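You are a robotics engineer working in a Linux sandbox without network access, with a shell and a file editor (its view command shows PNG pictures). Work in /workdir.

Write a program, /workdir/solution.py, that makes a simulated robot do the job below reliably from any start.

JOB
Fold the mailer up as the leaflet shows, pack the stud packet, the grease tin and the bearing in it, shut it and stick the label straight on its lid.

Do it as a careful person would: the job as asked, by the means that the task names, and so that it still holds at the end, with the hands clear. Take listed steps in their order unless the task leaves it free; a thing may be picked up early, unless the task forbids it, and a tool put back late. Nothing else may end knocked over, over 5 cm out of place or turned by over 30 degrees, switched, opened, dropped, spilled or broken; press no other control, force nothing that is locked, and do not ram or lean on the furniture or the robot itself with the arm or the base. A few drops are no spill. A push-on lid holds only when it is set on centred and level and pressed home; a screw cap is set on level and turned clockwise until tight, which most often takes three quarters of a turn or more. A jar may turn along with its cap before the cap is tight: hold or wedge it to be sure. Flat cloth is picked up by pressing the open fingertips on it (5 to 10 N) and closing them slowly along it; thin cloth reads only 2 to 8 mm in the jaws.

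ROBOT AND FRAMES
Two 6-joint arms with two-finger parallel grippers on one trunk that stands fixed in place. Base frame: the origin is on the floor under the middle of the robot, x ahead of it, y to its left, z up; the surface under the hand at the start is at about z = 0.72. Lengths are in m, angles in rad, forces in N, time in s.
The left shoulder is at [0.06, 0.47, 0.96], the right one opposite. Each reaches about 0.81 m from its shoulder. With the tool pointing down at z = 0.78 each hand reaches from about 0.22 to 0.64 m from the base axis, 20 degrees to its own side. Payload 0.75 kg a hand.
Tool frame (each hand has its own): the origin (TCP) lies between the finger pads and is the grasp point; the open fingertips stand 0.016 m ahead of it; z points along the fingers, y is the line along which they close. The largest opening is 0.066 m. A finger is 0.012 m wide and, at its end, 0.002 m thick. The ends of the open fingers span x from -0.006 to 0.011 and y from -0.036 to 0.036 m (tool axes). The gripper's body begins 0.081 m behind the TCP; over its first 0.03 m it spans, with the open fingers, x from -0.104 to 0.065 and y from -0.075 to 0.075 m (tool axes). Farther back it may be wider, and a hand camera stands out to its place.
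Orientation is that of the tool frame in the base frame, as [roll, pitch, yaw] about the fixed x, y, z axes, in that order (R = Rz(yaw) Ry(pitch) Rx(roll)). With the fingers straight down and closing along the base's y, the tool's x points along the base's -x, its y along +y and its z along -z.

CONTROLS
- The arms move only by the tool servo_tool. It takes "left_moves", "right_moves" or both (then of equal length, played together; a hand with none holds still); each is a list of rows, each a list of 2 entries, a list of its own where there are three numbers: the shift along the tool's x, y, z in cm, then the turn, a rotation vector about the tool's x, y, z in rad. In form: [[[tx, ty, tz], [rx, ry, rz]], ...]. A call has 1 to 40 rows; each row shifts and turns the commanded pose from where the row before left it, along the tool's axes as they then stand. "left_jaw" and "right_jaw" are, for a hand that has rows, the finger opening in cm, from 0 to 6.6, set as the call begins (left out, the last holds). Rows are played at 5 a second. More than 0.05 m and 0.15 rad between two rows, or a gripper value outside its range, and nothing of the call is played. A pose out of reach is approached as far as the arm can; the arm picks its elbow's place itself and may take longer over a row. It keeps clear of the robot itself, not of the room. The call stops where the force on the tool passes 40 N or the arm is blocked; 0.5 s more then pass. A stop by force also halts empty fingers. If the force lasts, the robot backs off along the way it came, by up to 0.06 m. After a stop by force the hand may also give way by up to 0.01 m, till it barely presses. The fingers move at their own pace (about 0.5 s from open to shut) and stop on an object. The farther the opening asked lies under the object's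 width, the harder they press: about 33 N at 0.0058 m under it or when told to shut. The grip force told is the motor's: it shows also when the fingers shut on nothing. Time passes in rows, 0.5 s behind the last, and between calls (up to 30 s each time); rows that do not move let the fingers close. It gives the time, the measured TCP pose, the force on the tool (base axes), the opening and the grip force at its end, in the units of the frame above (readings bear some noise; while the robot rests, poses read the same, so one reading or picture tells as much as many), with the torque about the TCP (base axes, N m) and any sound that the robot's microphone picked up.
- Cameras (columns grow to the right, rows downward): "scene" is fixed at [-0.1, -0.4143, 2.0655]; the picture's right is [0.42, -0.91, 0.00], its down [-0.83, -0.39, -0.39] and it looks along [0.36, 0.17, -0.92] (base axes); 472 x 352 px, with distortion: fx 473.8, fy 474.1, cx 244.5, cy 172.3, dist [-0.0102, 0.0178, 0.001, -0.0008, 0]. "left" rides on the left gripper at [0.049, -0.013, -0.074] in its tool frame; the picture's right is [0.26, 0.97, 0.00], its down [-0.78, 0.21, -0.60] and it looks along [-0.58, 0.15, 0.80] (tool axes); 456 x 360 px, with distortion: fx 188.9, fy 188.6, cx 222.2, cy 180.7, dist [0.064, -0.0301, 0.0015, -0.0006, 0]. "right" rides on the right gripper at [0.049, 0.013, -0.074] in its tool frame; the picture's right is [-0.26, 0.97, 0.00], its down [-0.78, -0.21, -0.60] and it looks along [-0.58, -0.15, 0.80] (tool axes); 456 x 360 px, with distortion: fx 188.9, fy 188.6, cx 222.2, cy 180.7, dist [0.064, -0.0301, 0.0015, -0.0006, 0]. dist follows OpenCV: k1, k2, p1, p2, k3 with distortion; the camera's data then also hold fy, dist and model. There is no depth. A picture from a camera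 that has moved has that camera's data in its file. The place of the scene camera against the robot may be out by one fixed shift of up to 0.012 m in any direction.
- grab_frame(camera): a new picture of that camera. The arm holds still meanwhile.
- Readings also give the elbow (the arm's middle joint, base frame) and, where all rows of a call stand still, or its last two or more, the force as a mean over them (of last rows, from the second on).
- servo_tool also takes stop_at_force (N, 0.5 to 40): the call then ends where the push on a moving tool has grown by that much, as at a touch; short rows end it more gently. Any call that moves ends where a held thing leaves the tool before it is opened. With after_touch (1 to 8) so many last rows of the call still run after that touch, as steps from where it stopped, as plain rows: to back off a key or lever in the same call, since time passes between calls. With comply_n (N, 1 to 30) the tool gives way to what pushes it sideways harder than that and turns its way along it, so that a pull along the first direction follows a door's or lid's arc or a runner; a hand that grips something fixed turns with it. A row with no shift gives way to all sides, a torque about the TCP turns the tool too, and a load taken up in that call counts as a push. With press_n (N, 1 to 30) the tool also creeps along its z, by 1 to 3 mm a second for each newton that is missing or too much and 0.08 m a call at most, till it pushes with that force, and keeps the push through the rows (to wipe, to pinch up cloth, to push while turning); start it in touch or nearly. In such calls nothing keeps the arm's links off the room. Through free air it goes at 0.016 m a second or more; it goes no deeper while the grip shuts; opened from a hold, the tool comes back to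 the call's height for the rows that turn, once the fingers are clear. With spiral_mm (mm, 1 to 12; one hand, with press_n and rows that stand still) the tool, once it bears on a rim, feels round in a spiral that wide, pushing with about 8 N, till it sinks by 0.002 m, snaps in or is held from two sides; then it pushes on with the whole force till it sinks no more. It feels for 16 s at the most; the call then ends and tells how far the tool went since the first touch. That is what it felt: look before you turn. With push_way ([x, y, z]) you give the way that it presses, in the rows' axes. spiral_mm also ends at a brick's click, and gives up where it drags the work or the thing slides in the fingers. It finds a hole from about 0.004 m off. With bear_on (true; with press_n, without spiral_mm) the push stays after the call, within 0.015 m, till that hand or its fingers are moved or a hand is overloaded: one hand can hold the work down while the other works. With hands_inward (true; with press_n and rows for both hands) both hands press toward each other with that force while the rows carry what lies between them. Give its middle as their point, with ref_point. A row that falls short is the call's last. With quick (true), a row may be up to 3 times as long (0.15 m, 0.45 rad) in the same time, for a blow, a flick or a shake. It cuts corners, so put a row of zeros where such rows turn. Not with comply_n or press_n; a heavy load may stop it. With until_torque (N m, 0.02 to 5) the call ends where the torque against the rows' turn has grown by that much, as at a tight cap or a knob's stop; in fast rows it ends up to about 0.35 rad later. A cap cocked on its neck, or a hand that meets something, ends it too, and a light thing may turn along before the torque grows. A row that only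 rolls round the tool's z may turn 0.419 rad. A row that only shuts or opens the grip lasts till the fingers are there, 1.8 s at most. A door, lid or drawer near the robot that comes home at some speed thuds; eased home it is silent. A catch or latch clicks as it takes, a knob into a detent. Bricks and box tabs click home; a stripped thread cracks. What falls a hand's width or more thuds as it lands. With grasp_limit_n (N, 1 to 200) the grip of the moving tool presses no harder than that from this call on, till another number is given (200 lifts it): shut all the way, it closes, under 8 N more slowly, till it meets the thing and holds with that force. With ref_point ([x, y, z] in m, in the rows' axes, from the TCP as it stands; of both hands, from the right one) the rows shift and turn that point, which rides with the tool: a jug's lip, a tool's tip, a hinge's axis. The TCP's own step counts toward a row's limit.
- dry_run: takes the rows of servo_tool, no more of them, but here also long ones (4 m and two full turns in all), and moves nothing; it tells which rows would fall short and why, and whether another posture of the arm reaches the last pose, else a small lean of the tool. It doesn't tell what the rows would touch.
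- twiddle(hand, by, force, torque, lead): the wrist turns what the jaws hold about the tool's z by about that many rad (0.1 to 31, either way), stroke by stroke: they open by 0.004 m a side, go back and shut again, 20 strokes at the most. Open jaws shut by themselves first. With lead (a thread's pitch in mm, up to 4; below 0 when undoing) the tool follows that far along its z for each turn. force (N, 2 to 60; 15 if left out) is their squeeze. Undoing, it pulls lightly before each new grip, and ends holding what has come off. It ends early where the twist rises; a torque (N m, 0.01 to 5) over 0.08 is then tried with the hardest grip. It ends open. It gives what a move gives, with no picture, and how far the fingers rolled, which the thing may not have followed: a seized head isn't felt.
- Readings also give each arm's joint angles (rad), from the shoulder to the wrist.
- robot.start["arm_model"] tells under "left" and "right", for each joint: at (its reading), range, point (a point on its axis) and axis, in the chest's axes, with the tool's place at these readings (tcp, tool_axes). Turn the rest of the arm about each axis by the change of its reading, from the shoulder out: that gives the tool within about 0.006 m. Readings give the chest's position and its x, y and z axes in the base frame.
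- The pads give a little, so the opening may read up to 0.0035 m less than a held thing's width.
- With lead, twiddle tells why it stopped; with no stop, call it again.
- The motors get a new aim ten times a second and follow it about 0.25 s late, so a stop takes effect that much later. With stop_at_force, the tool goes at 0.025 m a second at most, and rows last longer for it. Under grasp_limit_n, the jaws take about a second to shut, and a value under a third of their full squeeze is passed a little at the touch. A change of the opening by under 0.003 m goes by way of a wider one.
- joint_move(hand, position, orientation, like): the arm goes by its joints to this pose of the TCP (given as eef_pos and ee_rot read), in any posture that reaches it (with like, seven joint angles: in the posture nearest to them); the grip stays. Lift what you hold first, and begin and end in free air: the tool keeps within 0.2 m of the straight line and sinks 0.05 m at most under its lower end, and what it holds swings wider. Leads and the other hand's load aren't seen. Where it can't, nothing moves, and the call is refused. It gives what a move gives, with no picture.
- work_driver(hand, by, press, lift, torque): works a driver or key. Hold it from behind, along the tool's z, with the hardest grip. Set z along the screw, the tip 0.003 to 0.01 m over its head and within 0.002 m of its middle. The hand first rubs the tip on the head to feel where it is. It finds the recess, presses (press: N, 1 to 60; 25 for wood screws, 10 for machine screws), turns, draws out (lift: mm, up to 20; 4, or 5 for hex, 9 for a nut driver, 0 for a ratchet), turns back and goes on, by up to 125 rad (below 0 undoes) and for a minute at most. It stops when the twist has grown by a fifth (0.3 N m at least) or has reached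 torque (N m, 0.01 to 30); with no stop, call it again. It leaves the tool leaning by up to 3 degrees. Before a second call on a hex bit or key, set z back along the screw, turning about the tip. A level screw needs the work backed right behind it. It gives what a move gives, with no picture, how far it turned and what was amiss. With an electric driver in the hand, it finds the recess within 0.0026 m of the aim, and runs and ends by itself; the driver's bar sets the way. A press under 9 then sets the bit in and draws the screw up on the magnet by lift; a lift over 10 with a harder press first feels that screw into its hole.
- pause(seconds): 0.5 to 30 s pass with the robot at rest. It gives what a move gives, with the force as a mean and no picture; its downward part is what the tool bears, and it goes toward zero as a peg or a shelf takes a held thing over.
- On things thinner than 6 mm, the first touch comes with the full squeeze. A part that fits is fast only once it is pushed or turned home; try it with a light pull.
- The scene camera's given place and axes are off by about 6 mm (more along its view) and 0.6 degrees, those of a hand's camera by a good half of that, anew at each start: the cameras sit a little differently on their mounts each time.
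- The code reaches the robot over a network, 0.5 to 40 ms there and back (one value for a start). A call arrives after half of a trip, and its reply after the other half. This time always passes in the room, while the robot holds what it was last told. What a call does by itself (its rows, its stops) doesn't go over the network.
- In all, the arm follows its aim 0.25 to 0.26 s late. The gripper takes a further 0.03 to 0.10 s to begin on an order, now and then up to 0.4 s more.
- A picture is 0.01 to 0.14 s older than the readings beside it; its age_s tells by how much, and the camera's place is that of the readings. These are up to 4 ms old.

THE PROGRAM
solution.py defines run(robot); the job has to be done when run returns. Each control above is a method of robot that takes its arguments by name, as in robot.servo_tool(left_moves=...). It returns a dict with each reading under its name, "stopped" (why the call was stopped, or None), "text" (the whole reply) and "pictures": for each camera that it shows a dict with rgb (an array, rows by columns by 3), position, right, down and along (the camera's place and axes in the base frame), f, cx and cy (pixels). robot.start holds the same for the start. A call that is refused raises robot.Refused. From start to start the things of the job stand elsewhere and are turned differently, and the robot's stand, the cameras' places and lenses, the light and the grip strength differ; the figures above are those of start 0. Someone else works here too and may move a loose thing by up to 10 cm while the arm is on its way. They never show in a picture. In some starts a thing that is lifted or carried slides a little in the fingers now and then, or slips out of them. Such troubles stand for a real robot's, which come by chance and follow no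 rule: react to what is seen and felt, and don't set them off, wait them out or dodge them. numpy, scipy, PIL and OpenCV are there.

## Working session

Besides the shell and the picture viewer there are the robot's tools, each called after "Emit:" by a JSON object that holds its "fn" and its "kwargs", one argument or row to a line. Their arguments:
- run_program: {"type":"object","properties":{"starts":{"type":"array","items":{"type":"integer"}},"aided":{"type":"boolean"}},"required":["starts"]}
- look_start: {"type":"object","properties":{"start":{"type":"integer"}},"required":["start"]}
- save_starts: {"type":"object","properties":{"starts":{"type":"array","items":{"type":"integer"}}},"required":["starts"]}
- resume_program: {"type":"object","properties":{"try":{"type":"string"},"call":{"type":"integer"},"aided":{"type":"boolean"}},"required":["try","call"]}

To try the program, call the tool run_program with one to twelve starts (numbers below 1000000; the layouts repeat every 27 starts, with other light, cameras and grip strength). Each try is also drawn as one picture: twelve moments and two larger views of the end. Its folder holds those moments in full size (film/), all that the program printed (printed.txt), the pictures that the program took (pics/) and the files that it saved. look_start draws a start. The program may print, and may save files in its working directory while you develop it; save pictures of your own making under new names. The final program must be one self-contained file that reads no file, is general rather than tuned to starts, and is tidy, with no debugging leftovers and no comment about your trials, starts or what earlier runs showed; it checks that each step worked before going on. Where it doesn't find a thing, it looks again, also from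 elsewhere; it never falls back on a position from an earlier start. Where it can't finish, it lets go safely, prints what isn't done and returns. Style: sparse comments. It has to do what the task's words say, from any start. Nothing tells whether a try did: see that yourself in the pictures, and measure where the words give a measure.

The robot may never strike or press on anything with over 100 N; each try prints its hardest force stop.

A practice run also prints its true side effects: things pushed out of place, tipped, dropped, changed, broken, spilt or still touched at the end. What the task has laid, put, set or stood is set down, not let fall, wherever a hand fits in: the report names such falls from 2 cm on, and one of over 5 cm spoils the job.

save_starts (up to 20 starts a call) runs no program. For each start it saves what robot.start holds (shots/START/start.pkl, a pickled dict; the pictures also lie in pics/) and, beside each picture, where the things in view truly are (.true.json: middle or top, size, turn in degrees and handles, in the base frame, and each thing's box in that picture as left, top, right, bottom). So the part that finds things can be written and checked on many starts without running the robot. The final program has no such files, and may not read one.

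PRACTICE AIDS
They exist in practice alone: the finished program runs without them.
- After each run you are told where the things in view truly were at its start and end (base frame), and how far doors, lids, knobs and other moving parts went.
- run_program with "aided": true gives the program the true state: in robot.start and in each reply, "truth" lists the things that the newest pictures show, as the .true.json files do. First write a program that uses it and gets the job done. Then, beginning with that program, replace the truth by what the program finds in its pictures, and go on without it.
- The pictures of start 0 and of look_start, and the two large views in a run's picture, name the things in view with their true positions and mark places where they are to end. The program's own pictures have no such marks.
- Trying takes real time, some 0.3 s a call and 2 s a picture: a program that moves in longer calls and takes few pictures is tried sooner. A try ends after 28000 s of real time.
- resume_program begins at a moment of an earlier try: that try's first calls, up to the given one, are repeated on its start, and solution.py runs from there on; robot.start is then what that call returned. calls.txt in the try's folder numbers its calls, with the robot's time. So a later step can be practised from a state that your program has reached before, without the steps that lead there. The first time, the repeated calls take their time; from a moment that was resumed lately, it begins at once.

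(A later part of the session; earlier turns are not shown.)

```bash
cd /workdir && wc -l src/*.py && cat src/a_core.py
```

```text
  329 src/a_core.py
  326 src/b_sight.py
  173 src/c_bench.py
  467 src/d_fold.py
  217 src/e_pack.py
   97 src/f_label.py
   34 src/g_job.py
 1643 total
"""Fold the mailer, pack it, shut it and label it.

Lengths are in mm and z counts from the table top. A hand's pose is
(x, y, z, lean_x, lean_y, spin, push_x, push_y, push_z): where its fingertips are, how far the
fingers lean from straight down and are turned about the vertical, in degrees, and the force in N
with which they are to push. The mailer's axes are u along its length and v from front to back.
"""
from contextlib import suppress
from itertools import product

import cv2
import numpy as np
from scipy.ndimage import gaussian_filter1d
from scipy.optimize import least_squares

TABLE = 720.0
STAND_X, STAND_Z, WALL_X = 177.0, 113.0, 650.0
TIP = np.array([2.5, 0.0, 16.0])
JOINTS = [0, 1, 3, 4, 5, 6]
FRICTION = np.array([5.0, 11.0, 7.5, 3.5, 3.0, 5.0]) / 1000
STIFFNESS = np.array([100, 250, 240, 50, 150, 40]) * 1000.0
DOWN = np.diag([-1.0, 1.0, -1.0])
U, V, Z = np.eye(3)
# Spread of an arm's errors: joint zeros, base shift and tilt, link lengths, camera shift and turn.
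SPREAD = np.r_[[0.015] * 3, [0.05] * 3, [5.0] * 3, [0.006] * 2, [3.0] * 2, [4.0] * 3, [0.006] * 3]
# Boxes round one half of the hand, from its fingertips: rail, camera, bracket and wrist.
HAND = np.array([[(-24, 0, -120), (18, 75, -97)], [(0, 0, -110), (63, 23, -84)], [(-110, 0, -146), (0, 22, -94)], [(-30, 0, -240), (30, 35, -120)]])


class Failed(Exception):
    pass


def turn(vector):
    return cv2.Rodrigues(np.asarray(vector, float))[0]


def turn_of(rotation):
    skew = np.array([rotation[2, 1] - rotation[1, 2], rotation[0, 2] - rotation[2, 0], rotation[1, 0] - rotation[0, 1]])
    if np.trace(rotation) > 2.9999:
        return skew / 2
    return cv2.Rodrigues(np.ascontiguousarray(rotation))[0].ravel()


def frame(position=(0, 0, 0), rotation=np.eye(3)):
    result = np.eye(4)
    result[:3, :3], result[:3, 3] = rotation, position
    return result


def flat(x, y, yaw):
    return frame((x, y, 0), turn((0, 0, np.radians(yaw))))


def nudge(six):
    return frame(six[:3], turn(six[3:]))


def inverse(a):
    return frame(-a[:3, 3] @ a[:3, :3], a[:3, :3].T)


def carry(a, points):
    return np.asarray(points, float) @ a[:3, :3].T + a[:3, 3]


def heading(degrees):
    return np.array([np.cos(np.radians(degrees)), np.sin(np.radians(degrees))])


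def bearing(vector):
    return np.degrees(np.arctan2(vector[1], vector[0]))


def wrap(degrees, period=360):
    return (degrees + period / 2) % period - period / 2


def pose_frame(pose):
    lean_x, lean_y, spin = np.radians(pose[3:6])
    return frame(pose[:3], turn((lean_y, -lean_x, 0)) @ turn((0, 0, spin)) @ DOWN)


def full(pose):
    return np.r_[pose, np.zeros(9 - len(pose))]


def shifted(pose, *by):
    return full(pose) + full(by)


def raised(pose, by):
    return shifted(pose, 0, 0, by)


def backed(pose, by):
    return shifted(pose, *(-by * pose_frame(pose)[:3, 2]))


def poses(path):
    return [full(pose) for pose in ([path] if np.isscalar(path[0]) else path)]


def pushing(pose, *force):
    return np.r_[pose[:6], force]


def frame_pose(a, near):
    """The pose of a fingertip frame, with the spin that lies nearest to near."""
    lean = a[:2, 2] * np.arccos(np.clip(-a[2, 2], -1, 1)) / max(np.hypot(*a[:2, 2]), 1e-9)
    spin = bearing(-turn((-lean[1], lean[0], 0)) @ a[:3, 0])
    return np.r_[a[:3, 3], np.degrees(lean), near + wrap(spin - near), 0, 0, 0]


def swing(point, axis, degrees):
    rotation = turn(np.asarray(axis) * np.radians(degrees))
    return frame(point - rotation @ point, rotation)


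def swung(pose, point, axis, degrees):
    return frame_pose(swing(point, axis, degrees) @ pose_frame(pose), pose[5])


def placed(place, pose):
    """A pose given in the axes of a thing at place = (x, y, yaw), in the table's axes."""
    a, pose = flat(*place), full(pose)
    return np.r_[carry(a, pose[:3]), a[:2, :2] @ pose[3:5], pose[5] + place[2], a[:3, :3] @ pose[6:]]


def relative(place, pose):
    return placed((*inverse(flat(*place))[:2, 3], -place[2]), pose)


def clearance(pose, points, opening=66):
    """How far the hand with its tapering fingers stays from these points."""
    x, y, z = carry(inverse(pose_frame(pose)), points).T
    local, out = np.c_[x, abs(y), z][:, None], abs(y) - opening / 2
    fingers = np.max([0.14 * z - 5 - x, x - np.minimum(5.5 - 0.4 * z, 33), -out, out - np.minimum(2 - 0.44 * z, 28), z, -97 - z], 0)
    return min(fingers.min(), np.maximum(HAND[:, 0] - local, local - HAND[:, 1]).max(-1).min())


def mirrored(pose):
    return full(pose) * (-1, 1, 1, -1, 1, -1, -1, 1, 1) + full((0, 0, 0, 0, 0, 180))


def squared(axes):
    u, _, v = np.linalg.svd(np.array(axes).T)
    return u @ v


def camera_frame(picture):
    return frame(np.array(picture["position"]) * 1000 - (0, 0, TABLE), squared([picture[key] for key in ("right", "down", "along")]))


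class Arm:
    """One arm's kinematics, its calibrated errors and what it was last told."""

    def __init__(self, name, start):
        model = start["arm_model"][name]
        chest = np.array(start["chest position"]) * 1000 - (0, 0, TABLE)
        self.name = name
        self.side = -1 if name == "left" else 1
        self.zero = np.array(model["at"])[JOINTS]
        self.limits = np.array(model["range"])[JOINTS]
        self.points = np.array(model["point"])[JOINTS] * 1000 + chest
        axes = np.array(model["axis"])[JOINTS]
        self.axes = axes / np.linalg.norm(axes, axis=1)[:, None]
        self.home = frame(np.array(model["tcp"]) * 1000 + chest, squared(model["tool_axes"]))
        self.errors = np.zeros(len(SPREAD))
        self.read(start)
        self.restart()
        self.mount = inverse(self.reading) @ camera_frame(start["pictures"][name])

    def chain(self, q):
        a, points, axes = np.eye(4), [], []
        for point, axis, angle in zip(self.points, self.axes, q - self.zero):
            points.append(carry(a, point))
            axes.append(a[:3, :3] @ axis)
            rotation = turn(axis * angle)
            a = a @ frame(point - rotation @ point, rotation)
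        return a @ self.home, np.array(points), np.array(axes)

    def tool(self, q, errors=None):
        """Where the tool truly is at these joint readings."""
        e = self.errors if errors is None else errors
        a, p, _ = self.chain(q + e[:6])
        a[:3, 3] += (e[11] * (p[2] - p[1]) + e[12] * (p[4] - p[2])) / 300 - p[1]
        return frame(p[1] + e[6:9], turn((e[9], e[10], 0))) @ a

    def solve(self, goal, q, errors=None):
        q = q.copy()
        for _ in range(40):
            a = self.tool(q, errors)
            miss = np.r_[goal[:3, 3] - a[:3, 3], 300 * turn_of(goal[:3, :3] @ a[:3, :3].T)]
            if np.abs(miss).max() < 0.03:
                break
            _, points, axes = self.chain(q)
            jacobian = np.hstack([np.cross(axes, a[:3, 3] - points), 300 * axes])
            step = np.linalg.solve(jacobian @ jacobian.T + 20 * np.eye(6), jacobian @ miss)
            q = np.clip(q + step / max(1, np.abs(step).max() / 0.3), *self.limits.T)
        return q, np.abs(miss).max()

    def joints_for(self, pose, q):
        return self.solve(pose_frame(pose) @ frame(-TIP), q)

    def overreach(self, pose):
        return np.linalg.norm(backed(pose, 216)[:3] - self.points[1]) - 594

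    def drawn_in(self, pose):
        """The pose, brought toward the shoulder if it lies near the end of the arm's reach."""
        return shifted(pose, *(heading(bearing(self.points[1] - pose[:3])) * max(self.overreach(pose) + 10, 0)))

    def sag(self, q, push):
        """How far the joints yield to the arm's weight and to the hand's push."""
        a, p, axes = self.chain(q)
        wrist = np.cross(axes, p[4] - p)[:, 2]
        tool = np.cross(axes, a[:3, 3] - p)
        return (wrist * (0, 25, 34, 0, 0, 0) + tool[:, 2] * (0, 16, 6, 20, 0, 0)) * 1e-6 + tool @ push / STIFFNESS

    def read(self, reply):
        roll, pitch, yaw = reply[self.name + "_ee_rot"]
        rotation = turn((0, 0, yaw)) @ turn((0, pitch, 0)) @ turn((roll, 0, 0))
        self.reading = frame(np.array(reply[self.name + "_eef_pos"]) * 1000 - (0, 0, TABLE), rotation)
        angles = np.array(reply[self.name + "_joint angles"])[JOINTS]
        self.q = self.solve(self.reading, angles, 0 * SPREAD)[0]
        self.force = np.array(reply[self.name + "_ft_force"])
        self.opening = reply[self.name + "_opening"] * 1000

    def restart(self):
        """Take the measured pose as the commanded one."""
        self.command = self.reading
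        self.aim_q = self.q
        self.way = np.zeros(6)
        self.trim = np.zeros(6)
        self.aim = self.pose()

    def pose(self):
        return frame_pose(self.tool(self.q) @ frame(TIP), np.degrees(self.side * (self.q[0] - self.q[5])))

    def step_to(self, pose, q):
        """The step of the command that brings the soft joints to q, leading them by their sag and friction."""
        self.trim *= np.exp(-np.abs(q - self.aim_q) / 0.2)
        self.way = np.clip(self.way + (q - self.aim_q) / 0.001, -1, 1)
        self.aim, self.aim_q = pose, q
        before = self.command
        self.command = self.chain(q + self.sag(q, pose[6:]) + FRICTION * self.way + self.trim)[0]
        return inverse(before) @ self.command


class Hands:
    """Moves both arms along paths of poses."""

    def __init__(self, robot):
        self.robot = robot
        self.left, self.right = self.arms = [Arm(name, robot.start) for name in ("left", "right")]
        self.reply = robot.start
        self.clicks = 0

    def call(self, control, **arguments):
        try:
            self.reply = getattr(self.robot, control)(**arguments)
        except self.robot.Refused as reason:
            raise Failed(reason) from None
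        self.clicks += "click" in str(self.reply.get("heard"))
        for arm in self.arms:
            arm.read(self.reply)
        return self.reply

    def other(self, arm):
        return self.left if arm is self.right else self.right

    def plan(self, paths, pace):
        """Poses and joints row by row, in step for all the arms given."""
        plans = {arm: [(arm.aim, arm.aim_q)] for arm in paths}
        for leg in range(max(map(len, paths.values()))):
            ends = {arm: (plans[arm][-1][0], path[min(leg, len(path) - 1)]) for arm, path in paths.items()}
            count = max(max(np.linalg.norm((b - a)[:3]) / pace, np.linalg.norm((b - a)[3:6]) / 6.5, 1) for a, b in ends.values())
            for arm, (a, b) in ends.items():
                for pose in np.linspace(a, b, int(np.ceil(count)) + 1)[1:]:
                    q, miss = arm.joints_for(pose, plans[arm][-1][1])
                    if miss > 2 or q[4] < 0.15:
                        raise Failed(f"the {arm.name} hand can't reach {np.round(pose[:6])}")
                    plans[arm].append((pose, q))
        return {arm: rows[1:] for arm, rows in plans.items()}

    def move(self, paths, pace=30, jaws=None, **options):
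        """Follow the paths at pace mm a row. Tells whether a stop that was asked for ended it."""
        jaws = jaws or {}
        plans = self.plan({arm: poses(paths.get(arm, arm.aim)) for arm in [*paths, *jaws]}, pace)
        options.update({arm.name + "_jaw": min(opening, 66) / 10 for arm, opening in jaws.items()})
        rows = {arm: [] for arm in plans}
        for targets in zip(*plans.values()):
            travel = max(np.abs(q - arm.aim_q).max() for arm, (_, q) in zip(plans, targets))
            steps = [arm.step_to(*target) for arm, target in zip(plans, targets)]
            steps = [(step[:3, 3] / 10, turn_of(step[:3, :3])) for step in steps]
            parts = 1 + int(max(max(np.linalg.norm(t) / 4.9, np.linalg.norm(r) / 0.148, travel / 0.17) for t, r in steps))
            for arm, (t, r) in zip(plans, steps):
                rows[arm] += [[(t @ turn(r * k / parts) / parts).tolist(), (r / parts).tolist()] for k in range(parts)]
        for first in range(0, max(map(len, rows.values())), 40):
            reply = self.call("servo_tool", **options, **{arm.name + "_moves": rows[arm][first:first + 40] for arm in rows})
            if reply["stopped"] or "short" in reply["text"]:
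                for arm in plans:
                    arm.restart()
                if reply["stopped"] and "stop_at_force" in options:
                    return True
                raise Failed(reply["stopped"] or "a hand fell short of its aim")
        return False

    def settle(self, arm, within=0.8, tries=3):
        """Trim the command until the fingertips are at their aim."""
        for _ in range(tries):
            if np.linalg.norm((arm.pose() - arm.aim)[:3]) < within:
                break
            miss = arm.aim_q - arm.q
            wrong = np.abs(miss) > (0.001, 0.001, 0.0015, 0.003, 0.003, 0.01)
            arm.trim += miss * (wrong & (miss * arm.way > 0))
            arm.way = np.where(wrong, np.sign(miss), arm.way)
            self.move({arm: arm.aim})

    def anchor(self, arm, pose):
        """Go to a pose by an absolute order, so that the commanded pose is known."""
        q = self.plan({arm: [full(pose)]}, 60)[arm][-1][1]
        goal = arm.chain(q)[0]
        angles = [np.arctan2(goal[2, 1], goal[2, 2]), -np.arcsin(goal[2, 0]), np.arctan2(goal[1, 0], goal[0, 0])]
        self.call("joint_move", hand=arm.name, position=((goal[:3, 3] + (0, 0, TABLE)) / 1000).tolist(),
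                  orientation=[float(a) for a in angles], like=np.insert(q, 2, 0).tolist())
        arm.restart()
        if not self.reply["stopped"]:
            arm.command, arm.aim, arm.aim_q = goal, full(pose), q
```

```bash
cd /workdir && cat src/d_fold.py
```

```text
from c_bench import *

NEAR_STATION, LID_STATION = np.array([(338.0, 62, -90), (388, 55, -90)])
SIDE_WALL = (84, -15, 28, 0, 13, 270)
OFF_SIDE_WALL = [SIDE_WALL, (85, -25, 110, 0, 13, 270), (170, -25, 140, 0, 5, 270)]
SIDE_STATES = [(90, 87, 93), (0, 0, 0), *product((0, 15, 30, 50), (0, 38), (12, 40, 70))]


def on_finger(pose, opening, way):
    """The pose that puts one open finger, the one further against way, where the given pose has its tips."""
    across = pose_frame(pose)[:3, 1]
    return shifted(pose, *(across * np.sign(across @ way) * opening / 2))


def unwound(path):
    path = np.array(path)
    path[:, 5] = np.unwrap(path[:, 5], period=360)
    return list(path)


def on_side(angle, push=2, inward=0):
    """Fingertips (u, z, push_u, push_z) that carry the far edge of a side which stands at this angle."""
    cos, sin = heading(angle)
    return 88.2 + 124 * cos, 124 * sin - 9.5, -push * sin - inward * cos, push * cos - inward * sin


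def spanning(back, front, lean, force):
    """The pose in which the fingers, coming from the side, touch these two points."""
    across = unit(back - front)
    up = np.cross(U, across)
    cos, sin = heading(lean)
    along = -(cos * up + sin * U)
    return pushing(frame_pose(frame((back + front) / 2 + 5 * sin * up, np.c_[np.cross(-across, along), -across, along]), 180), *force)


def lid_frame(angle):
    return frame((8, 53, 62.4), turn(U * np.radians(angle)))


def roof(angle, tuck, opening, reach, down=0, forward=0):
    """One finger on the lid and one so far out on the tuck, with the push in the lid's axes."""
    cos, sin = heading(tuck)
    v, z = 1.5 * cos - reach * sin, 100.3 + reach * cos + 1.5 * sin
    contacts = carry(lid_frame(angle), [(0, 1.5, z - np.sqrt(opening ** 2 - (1.5 - v) ** 2)), (0, v, z)])
    return spanning(*contacts, np.interp(angle, (0, 40), (62, 50)), lid_frame(angle)[:3, :3] @ (0, -forward, -down))


def palm(angle, force):
    back = carry(lid_frame(angle), (0, 1.5, 45.5))
    return spanning(back, back - 66 * np.r_[0, heading(-10)], 50, (0, 0, -force))


class Folder(Bench):
    def at_station(self, within):
        return np.all(np.abs(self.mailer.place - self.station) < within)

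    def hold(self, arm, pose, press, jaw=0):
        self.go(arm, [raised(pose, 70), raised(pose, 9)], jaw=jaw)
        self.go(arm, [pose, pushing(pose, 0, 0, -press / 2), pushing(pose, 0, 0, -press)], 4)

    def slide(self):
        """Slide the flat blank toward its station under two fingertips, turning it by 40 degrees at most."""
        start = self.mailer.place
        start[2] = -90 + wrap(start[2] + 90)
        angle = np.clip(-90 - start[2], -40, 40)
        end = self.station if abs(angle) < 40 else np.r_[(400, -10) - 33 * heading(start[2] + angle + 90), start[2] + angle]
        paths = {}
        for arm in self.arms:
            spot = np.r_[(0, 20) - 85 * arm.side * heading(90 - start[2] - angle / 2), 3]
            tips = [carry(flat(*place), spot) for place in np.linspace(start, end, 4)]
            lean_x = np.interp(tips[0][0], (240, 400), (-10, 10))
            lean_y = arm.side * np.interp(arm.side * tips[0][1], (100, 250), (22, 50))
            paths[arm] = [full((*tip, lean_x, lean_y, 0)) for tip in tips]
        self.move({arm: [raised(path[0], 90), raised(path[0], 9)] for arm, path in paths.items()}, jaws=dict.fromkeys(self.arms, 0))
        self.move({arm: [path[0], pushing(path[0], 0, 0, -8)] for arm, path in paths.items()}, 4)
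        self.move({arm: [pushing(p, *(3 * unit(path[-1] - path[0])[:2]), -8) for p in path] for arm, path in paths.items()}, 10)
        self.move({arm: [path[-1], raised(path[-1], 60)] for arm, path in paths.items()}, 15)
        self.mailer.place = end.copy()

    def tow(self):
        """Draw the mailer to its station by its front wall."""
        cos, sin = heading(self.mailer.folds["front"])
        grasp = (26, -51.5 - 44 * cos, 1.5 + 44 * sin, -8, 0, 180)
        way = [shifted(grasp, 120, -20, 80, -10, 15), shifted(grasp, 0, -12, 45, 0, 18), shifted(grasp, 0, 0, 20, 0, 8), grasp]
        self.go(self.left, way, 15, 30)
        self.grip(self.left, 0)
        self.mailer.place = self.station.copy()
        self.go(self.left, raised(grasp, 1), 12)
        self.grip(self.left, 30)
        self.go(self.left, way[::-1])

    def bring_to(self, station):
        self.station = station
        step = self.tow if self.mailer.folds["front"] > 50 else self.slide
        self.achieve("the mailer can't be put in place", step, lambda: self.look() and self.at_station((8, 12, 3.5)), 9)

    def attempt(self, what, step, done, tries=4):
        """Achieve a step for which the mailer has to lie at its station."""
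        def in_place():
            if not self.at_station((16, 24, 7)):
                self.bring_to(self.station)
            step()

        self.achieve(what, in_place, done, tries)

    def pinch_up(self, arm, edge, outward, spin, tilt, length, squeeze, press):
        """Bend a flat flap up: one finger stands behind its hinge, the other catches its edge, and the hand rolls.
        Tells how much farther out the fingers should have stood."""
        out, gap = np.r_[heading(outward), 0], 0.43 * (66 - length)
        pivot = np.r_[edge, 3] + out * (gap - 66)
        level = raised(swung(np.r_[pivot + 33 * out, 0, 0, spin], pivot, out, tilt), 5 * abs(heading(tilt)[1]))

        def rolled(roll, rise, force=0, inward=0):
            rise += max(0, -3 - 66 * heading(roll)[1])
            pose = swung(level, pivot + out * gap / 2, np.cross(out, Z), roll)
            return pushing(shifted(pose, *(rise * Z - inward * out)), *(-force * Z - inward * out / 2))

        def heights():
            pose = relative(self.mailer.place, arm.pose())
            return np.array([on_finger(pose, 66, way * out * (arm.side, 1, 1))[2] for way in (-1, 1)])

        self.go(arm, [rolled(0, 60), rolled(0, 7)], jaw=66)
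        self.settle(arm, 1.2)
        self.go(arm, [rolled(2, 0), rolled(2, 0, 10)], 3)
        inner = heights()[0]
        self.go(arm, [rolled(-7, 0, 10), rolled(-7, -1, 10, 3)], 3)
        step = heights()[1] - inner
        roll = np.degrees((step + 0.3) / 66)
        for _ in range(3):
            self.go(arm, rolled(roll, 0, press, 3), 3)
            slack = np.diff(heights())[0] - step
            if slack > 0:
                break
            roll += np.degrees((0.4 - slack) / 66)
        self.grip(arm, 50, squeeze)
        margin = arm.opening - max(length - 1.5, 54)
        correction = 2 if arm.opening < 51 else min(margin - 2.5, 0) / 2
        if margin > 0:
            self.go(arm, [rolled(roll, -1, press, 3) for roll in np.linspace(0, 35, 8)], 3)
            roll = 35
        self.go(arm, rolled(roll, 0, 3), jaw=66, grasp_limit_n=200)
        self.go(arm, [rolled(roll, 30), rolled(0, 60)], 15)
        return correction

    def start_flap(self, arm, flap, edge, outward, *pinch):
        def step():
            nonlocal edge
            edge = edge + heading(outward) * self.pinch_up(arm, edge, outward, *pinch)
            self.mailer.folds[flap] = 10

        if not self.mailer.lifted(flap):
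            self.attempt("a flap doesn't lift off the table", step, lambda: self.look(flap) and self.mailer.lifted(flap), 8)

    def push_front(self):
        holder = (30, 42, 4, -40, 0, 90)

        def finger(angle, radius, push, inward=0, drop=0):
            cos, sin = heading(angle)
            return (20, -51.5 - radius * cos, 1.5 + radius * sin - drop, -15, np.interp(angle, (0, 60), (3, 20)), 180,
                    0, inward * cos + push * sin, push * cos - inward * sin)

        self.hold(self.right, holder, 22)
        self.go(self.left, [(20, -118, z, -15, 3, 180) for z in (70, 10)], jaw=0)
        self.go(self.left, (20, -117, 3, -15, 3, 180), 4)
        for path in ([finger(14, 62, 0, 10, 12), finger(30, 62, 7, 10, 12), finger(45, 62, 7, 6, 12), finger(60, 62, 7, 3, 12)],
                     [finger(angle, 45, 8.4) for angle in range(75, 136, 15)]):
            self.work({self.left: path, self.right: [pushing(holder, 0, -0.7 * p[7], -22) for p in path]}, 8)
        self.wait(10)
        away = [finger(125, 45, 7), finger(110, 45, 5), finger(90, 45, 2), finger(60, 45, 0), (20, -80, 110, -15, 20, 180)]
        self.work({self.left: away, self.right: pushing(holder, 0, 0, -15)}, 15)
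        self.go(self.right, [raised(holder, 10), raised(holder, 80)])
        self.mailer.folds["front"] = 83

    def carry_back(self):
        """Fold the back wall by carrying the lid over by its wing."""
        left, right = self.arms
        near, far = (65, 8, 4, -45, 0, 90), (185, 0, 4, -20, 0, 0)
        flat_grasp = np.array([110, 176, 1.5, -90, 0, -90])
        arc = unwound([swung(swung(flat_grasp, (77, 0, 1.5), -V, 40 - angle * 7 / 17), (0, 51.5, 1.5), U, angle) for angle in range(0, 146, 5)])
        under = [on_finger((u, 176, z, -50, 0, -90), 24, Z) for u, z in ((134, 10), (134, 3.5), (120, 3.5))]
        self.hold(right, near, 15)
        self.go(left, [(134, 150, 100, -50, 0, 90), (134, 150, 100, -50, 0, -90), under[0]], jaw=24)
        self.go(left, under[1:] + arc[:1], 5)
        self.grip(left, 0, 12)
        if left.opening < 1:
            raise Failed("the wing isn't in the fingers")
        self.go(left, arc[1:20])
        self.go(left, arc[18:7:-1])
        self.go(right, [shifted(near, 5, 0, 11), shifted(near, 85, 0, 56)], 15)
        self.hold(right, far, 22, 66)
        self.go(left, arc[9:25])
        self.go(left, arc[25:])
        self.wait(10)
        self.go(left, arc[28:14:-1])
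        self.grip(left, 40)
        self.mailer.folds.update({"back": 75, "lid": 1, ("wing", -1): 2})
        self.go(left, [shifted(arc[15], 28, 0, 8), shifted(arc[15], 50, 0, 55), (210, 30, 170, -40, 0, 180)])
        self.go(right, [raised(far, 5), raised(far, 60)])

    def raise_wall(self, wall, angle, fold, flap, *pinch):
        folds = self.mailer.folds

        def step():
            self.start_flap(self.left, flap, *pinch)
            fold()

        self.attempt(f"the {wall} wall isn't up", step, lambda: self.look(wall) and folds[wall] > angle)

    def raise_walls(self):
        station = self.station
        self.raise_wall("front", 72, self.push_front, "front", (30, -111.5), -90, 180, -10, 59, 11, 20)
        self.bring_to(NEAR_STATION)
        self.raise_wall("back", 62, self.carry_back, ("wing", -1), (128, 168), 0, 90, 20, 51, 8, 15)
        self.bring_to(station)

    def pinch_front_ear(self, arm):
        """Sweep a front ear round with one finger and pinch it against its wall."""
        def jaws(angle, radius=32, behind=4, force=0):
            ahead = heading(angle + 90)
            return np.r_[(85, -75) + radius * heading(angle) - behind * ahead, 28, -44, 0, 174, force * ahead]

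        pinch = (52, -50, 28, -44, 0, 174)
        self.go(arm, [raised(jaws(0, 70, 22), 10), jaws(0, behind=20)], 20, 40)
        self.go(arm, [jaws(0)] + [jaws(angle, force=3) for angle in np.linspace(15, 90, 6)] + [jaws(135, 45, 0, 2)], 8)
        self.go(arm, pinch, jaw=0)
        self.go(arm, shifted(pinch, 0, 6), jaw=40)
        self.go(arm, [jaws(90, behind=6), jaws(70, behind=20), raised(jaws(70, behind=70), 10)], 12)
        self.mailer.folds["front ear", arm.side] = 92

    def sweep_back_ear(self, arm):
        cos, sin = heading(self.mailer.folds["back"])
        root, inward = np.array([85, 51.5 + 20 * cos, 1.5 + 20 * sin]), np.array([0, -sin, cos])

        def finger(angle, radius=36, behind=6, force=0):
            along, ahead = (np.array([U, inward]).T @ heading(a) for a in (angle, angle + 90))
            yaw = np.interp(angle, (60, 160), (0, -18))
            return np.r_[root + along * radius - ahead * behind, -58 * heading(yaw), 90 + yaw, ahead * force]

        self.go(arm, [(190, 0, 70, -50, 0, 120), raised(finger(0, 70, 18), 10), finger(0, behind=16)], 20, 0)
        self.go(arm, [finger(0)] + [finger(angle, force=3) for angle in np.linspace(15, 90, 6)], 8)
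        self.go(arm, [finger(angle, force=3) for angle in np.linspace(105, 162, 5)], 8)
        self.wait(2)
        self.go(arm, [finger(140, force=2), finger(115, force=1), finger(90, behind=10), finger(70, behind=20), raised(finger(70, behind=60), 10)], 15)
        self.mailer.folds["back ear", arm.side] = 88
        self.mailer.folds["back"] -= 6

    def fold_ears(self, arm):
        holder, floor = self.other(arm), (45, -15, 4, -10, 5, 270)
        ears = {("front ear", arm.side): self.pinch_front_ear, ("back ear", arm.side): self.sweep_back_ear}
        above = [shifted(floor, 115, 0, 106), raised(floor, 106)]

        def unfolded():
            return [ear for ear in ears if self.mailer.folds[ear] < 65]

        def step():
            self.work({holder: above, arm: (190, -40, 80, -44, 0, 174)})
            self.hold(holder, floor, 20)
            for ear in unfolded():
                ears[ear](arm)
            self.work({holder: [raised(floor, 6)] + above[::-1], arm: (190, 0, 90, -50, 0, 120)})

        self.attempt("an ear isn't folded in", step, lambda: self.look(*ears) and not unfolded())

    def hold_ears(self, arm):
        """Press on a side's ears and draw them together until the walls stand upright. Tells the way off."""
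        def walls():
            return np.array([self.mailer.folds["front"], self.mailer.folds["back"]])

        def ends():
            return 51.5 + (42.5, -46) @ heading(walls())

        def pose(force):
            level = full((70, np.diff(spread)[0] / 2, heights.mean(), -60, 0, 180))
            return pushing(swung(level, level[:3], U, np.clip(bearing((spread.sum(), *np.diff(heights))), -18, 10)), 0, 0, -force)

        spread, heights = 33 + ends() - ends().mean(), np.array([61.0, 61])
        self.go(arm, [shifted(pose(0), 90, 0, 45), raised(pose(0), 12)], jaw=66)
        self.settle(arm, 1.5)
        self.go(arm, [pose(0), pose(14)], 5)
        for _ in range(5):
            missing, before = np.clip(88.5 - walls(), -3, 9), self.mailer.place
            if missing.max() < 2.5:
                break
            spread, heights = np.maximum(spread - 0.9 * missing, ends() - 4), heights - 0.4 * missing
            self.go(arm, pose(18), jaw=spread.sum())
            self.mailer.folds.update(zip(("front", "back"), walls() + missing))
            self.look(arms=[self.other(arm)])
            if np.abs(self.mailer.place - before).max() > 4:
                break
        return [pose(0), (80, -10, 88, -60, 0, 180), (170, -20, 100, -40, 0, 180)]

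    def hold_side(self, arm):
        """Grip a finished side wall. Tells the way off."""
        self.go(arm, OFF_SIDE_WALL[::-1], 20, 30)
        self.grip(arm, 0)
        self.go(arm, pushing(SIDE_WALL, -2, 0, -20))
        self.look(arms=[self.other(arm)])
        return OFF_SIDE_WALL

    def scoop_side(self, arm):
        """Get the fingers under a side's lifted edge and swing the whole side up."""
        def fingers(u, z, push_u=0, push_z=0):
            return u, -14, z, -25, 0, 180, push_u, 0, push_z

        self.go(arm, [fingers(226, 70), fingers(224, 10)], jaw=40)
        self.settle(arm, 1.5)
        self.go(arm, [fingers(221, 4), fingers(*on_side(6, 0, 4))], 3)
        self.go(arm, [fingers(*on_side(angle, 2, inward)) for angle, inward in ((12, 4), (20, 4), (35, 4), (50, 3), (65, 1), (78, 0))], 8)
        self.go(arm, [fingers(*on_side(60, 1)), fingers(*on_side(40, 0)), fingers(225, 60)], 15)
        self.mailer.folds.update({("outer", arm.side): 29, ("inner", arm.side): 15})

    def roll_side(self, arm):
        """Roll a raised side over the ears with the inner finger and close the fingers round it. Tells whether it went in."""
        def finger(u, z, push_u=0, push_z=0, lean=8):
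            return on_finger((u, -15, z, -lean, np.interp(u, (120, 200), (13, 0)), 270, push_u, 0, push_z), 66, U)

        self.go(arm, [finger(225, 130), finger(215, 50)], jaw=66)
        if self.mailer.folds["outer", arm.side] < 42:
            self.go(arm, [finger(*on_side(angle)) for angle in (30, 50, 65, 80)] + [finger(84, 112, -3), finger(66, 108, -3, -1)], 8)
        else:
            self.go(arm, [finger(145, 35), finger(104, 52, -4), finger(94, 68, -4)], 8)
        self.go(arm, [finger(84, 80, -3, -1), finger(77, 76, -9, -8), finger(72, 68, -5, -14, lean=4)], 5)
        for stage in ((70, 58, 3, -12), (70, 45, 8, -5), (72, 28, 7, -2)):
            self.go(arm, finger(*stage, lean=0), 5)
            if arm.pose()[2] > stage[1] + 13:
                self.go(arm, [finger(80, 85), finger(110, 95), finger(190, 130)], 10)
                return False
        for jaw in (66, 56, 46, 36, 26):
            self.go(arm, shifted(SIDE_WALL, jaw / 2 - 16), jaw=jaw)
        return True

    def click_side(self, arm):
        """Pinch a rolled side and rock it until its tab clicks home."""
        def rocked(lean, force=0):
            return pushing(shifted(SIDE_WALL, np.clip(lean / 5, -2, 1), 0, 0, lean), -force, 0, -force)

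        clicks = self.clicks
        for _ in range(3):
            self.go(arm, shifted(SIDE_WALL, -4), 8, 0)
            self.go(arm, rocked(-10))
            self.go(arm, rocked(5, 5))
            self.go(arm, rocked(11, 8))
            if self.clicks > clicks:
                break
            self.go(arm, shifted(SIDE_WALL, -2), jaw=26)
        self.go(arm, SIDE_WALL, jaw=30)
        self.go(arm, OFF_SIDE_WALL)

    def press_side(self, arm):
        lean = (-55, 0, 180)
        self.go(arm, [(160, 0, 105, *lean), (72, 0, 78, *lean)], jaw=20)
        for force in (10, 18, 26):
            self.go(arm, [(72, 0, 62, *lean, 0, 0, -force)], 5)
        self.go(arm, [(72, 0, 62, *lean), (80, 0, 85, *lean), (170, -20, 100, -40, 0, 180)], 15)

    def lock_side(self, arm, hold):
        hinges = outer, _, inner = [(name, arm.side) for name in ("outer", "top", "inner")]
        folds, holder, clicks = self.mailer.folds, self.other(arm), self.clicks

        def step():
            self.start_flap(arm, inner, (215, -22), 0, 270, 0, 59, 9, 15)
            way_off = hold(holder)
            if folds[outer] < 20:
                self.scoop_side(arm)
                self.look(outer, arms=[arm])
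            if folds[outer] > 80:
                self.go(arm, OFF_SIDE_WALL[::-1], 20, 30)
            if folds[outer] > 80 or folds[outer] > 20 and self.roll_side(arm):
                folds.update(zip(hinges, SIDE_STATES[0]))
                self.click_side(arm)
                self.press_side(arm)
            self.go(holder, way_off[0], jaw=holder.opening + 14)
            self.go(holder, way_off[1:])

        def locked():
            self.look()
            if folds[outer] < 85 or self.clicks == clicks:
                self.look(among=[dict(zip(hinges, angles)) for angles in SIDE_STATES], views=[FROM_FRONT])
            return folds[outer] > 80 and self.clicks > clicks

        self.attempt(f"the {arm.name} side wall hasn't locked", step, locked, 5)
        self.mailer.fix({name: 88 for name in hinges + [("front ear", arm.side), ("back ear", arm.side)]})

    def crease_tuck(self):
        left, right = self.arms
        wall, grasp = (30, -53, 38, -35, 0, 180), full((40, 63.3, 198.4, -85, 0, 0))
        arc = unwound([swung(grasp, (0, 61.3, 162.4), U, a) for a in np.linspace(0, 125, 13)])
        self.go(left, [shifted(wall, 130, 0, 70), shifted(wall, 35, 0, 40), wall], 15, 30)
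        self.grip(left, 0)
        self.go(left, pushing(wall, 0, 0, -12))
        self.go(right, [(190, 30, 180, -62, 0, 130), shifted(grasp, 140), shifted(grasp, 100)], jaw=40)
        self.go(right, grasp, 15)
        self.grip(right, 0)
        self.go(right, arc[1:])
        self.go(right, arc[11:6:-1])
        self.grip(right, 24)
        self.go(right, [shifted(arc[7], 130), (175, 40, 160, -62, 0, 180)], 15)
        self.go(left, wall, jaw=24)
        self.go(left, [shifted(wall, 35, 0, 40), shifted(wall, 130, 0, 70)])
        self.mailer.folds["tuck"] = 64

    def sweep_wing(self, arm):
        """Sweep a wing round with the front finger and pinch it against the lid."""
        def jaws(u, v, push_u=0, push_v=0):
            return np.r_[u, v + 33, 110, -62, 0, 180, push_u, push_v, 0]

        holder, floor = self.other(arm), (25, -8, 4, 0, 16, 270)
        way = [(170, -42, 110, 0, 25, 270), (25, -42, 90, 0, 25, 270), (25, -14, 45, 0, 20, 270), raised(floor, 9)]
        self.work({holder: way, arm: [raised(jaws(175, 60), 20), jaws(160, 92), jaws(108, 92)]}, 20, {holder: 0, arm: 66})
        self.go(holder, [floor, pushing(floor, 0, 0, -11), pushing(floor, 0, 0, -22)], 4)
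        self.go(arm, [jaws(108, 62), jaws(107, 42, -1, -4), jaws(103, 27, -3, -4), jaws(94, 20, -5, -3), jaws(79, 20, -6), jaws(60, 28, -5, 2),
                      jaws(46, 33, -3, 2)], 8)
        self.go(arm, jaws(42, 23), jaw=0)
        self.wait(1)
        self.go(arm, jaws(50, 3), 8, 66)
        self.go(arm, raised(jaws(180, 3), 10), 15)
        self.go(holder, way[::-1], 20)
        self.mailer.folds["wing", arm.side] = 92

    def fold_flaps(self):
        def folded(flap, angle):
            return self.look(flap, views=(FROM_LOW, FROM_FRONT)) and self.mailer.folds[flap] > angle

        self.bring_to(LID_STATION)
        self.attempt("the tuck flap isn't creased", self.crease_tuck, lambda: folded("tuck", 35))
        for arm in self.arms[::-1]:
            self.attempt("a wing isn't folded in", lambda: self.sweep_wing(arm), lambda: folded(("wing", arm.side), 82))

    def crease_lid(self):
        """Bend the lid forward by its ridge and let it spring back."""
        stages = (-4, 62, 0, 0), (0, 78, 6, 0), (15, 78, 7, 2), (30, 72, 5, 3), (41, 68, 3, 4), (28, 62, 0, 2), (8, 62, 0, 0)
        path = [roof(angle, tuck, 29, 16, *push) for angle, tuck, *push in stages]
        self.go(self.left, [shifted(path[0], 150, 24, 14), shifted(path[0], 0, 24, 14)], jaw=29)
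        self.go(self.left, path[:5], 6)
        self.go(self.left, path[5:], 8)
        self.go(self.left, [shifted(path[-1], 0, 20, 18), shifted(path[-1], 150, 20, 18)])
        self.mailer.folds["lid"] = 15

    def lower_lid(self):
        """Bring the lid down with one finger while the other steers the tuck in."""
        left, folds = self.left, self.mailer.folds
        start, tuck = min(folds["lid"] + folds["back"] - 92, 50), min(folds["tuck"], 75)
        touch = roof(start, tuck, 66, 33)
        self.go(left, [shifted(touch, 150, 14, 22), shifted(touch, 0, 14, 22)], jaw=66)
        self.go(left, [touch, roof(start + 2, 76, 66, 33, 2), roof(start + 5, 90, 66, 33, 4)], 4)
        self.peek()
        for angle in np.linspace(min(start + 10, 55), 68, 5):
            self.go(left, roof(angle, 114, 53, 33, 4, np.interp(angle, (25, 45), (2, 5))), 6, 54)
            self.settle(left, 3, 2)
            self.peek()
        for angle, force in ((70, 10), (80, 12), (90, 15), (90, 25)):
            self.go(left, palm(angle, force), 3, 66)
            self.peek()
            if left.pose()[2] > left.aim[2] + 8:
                break
        else:
            self.wait(15)
        self.go(left, [palm(angle, 0), raised(palm(angle, 0), 20)], 3)
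        self.go(left, [raised(palm(angle, 0), 30), shifted(palm(angle, 0), 130, 0, 80)])
        folds.update({"lid": 91, "tuck": 88, ("wing", -1): 90, ("wing", 1): 90})

    def shut(self):
        def lid_beyond(angle):
            return self.look("lid", "tuck", views=[FROM_LOW]) and self.mailer.folds["lid"] + self.mailer.folds["back"] - 90 > angle

        self.attempt("the lid isn't creased", self.crease_lid, lambda: lid_beyond(4))
        self.achieve("the lid doesn't stay shut", self.lower_lid, lambda: lid_beyond(85), 4)
```

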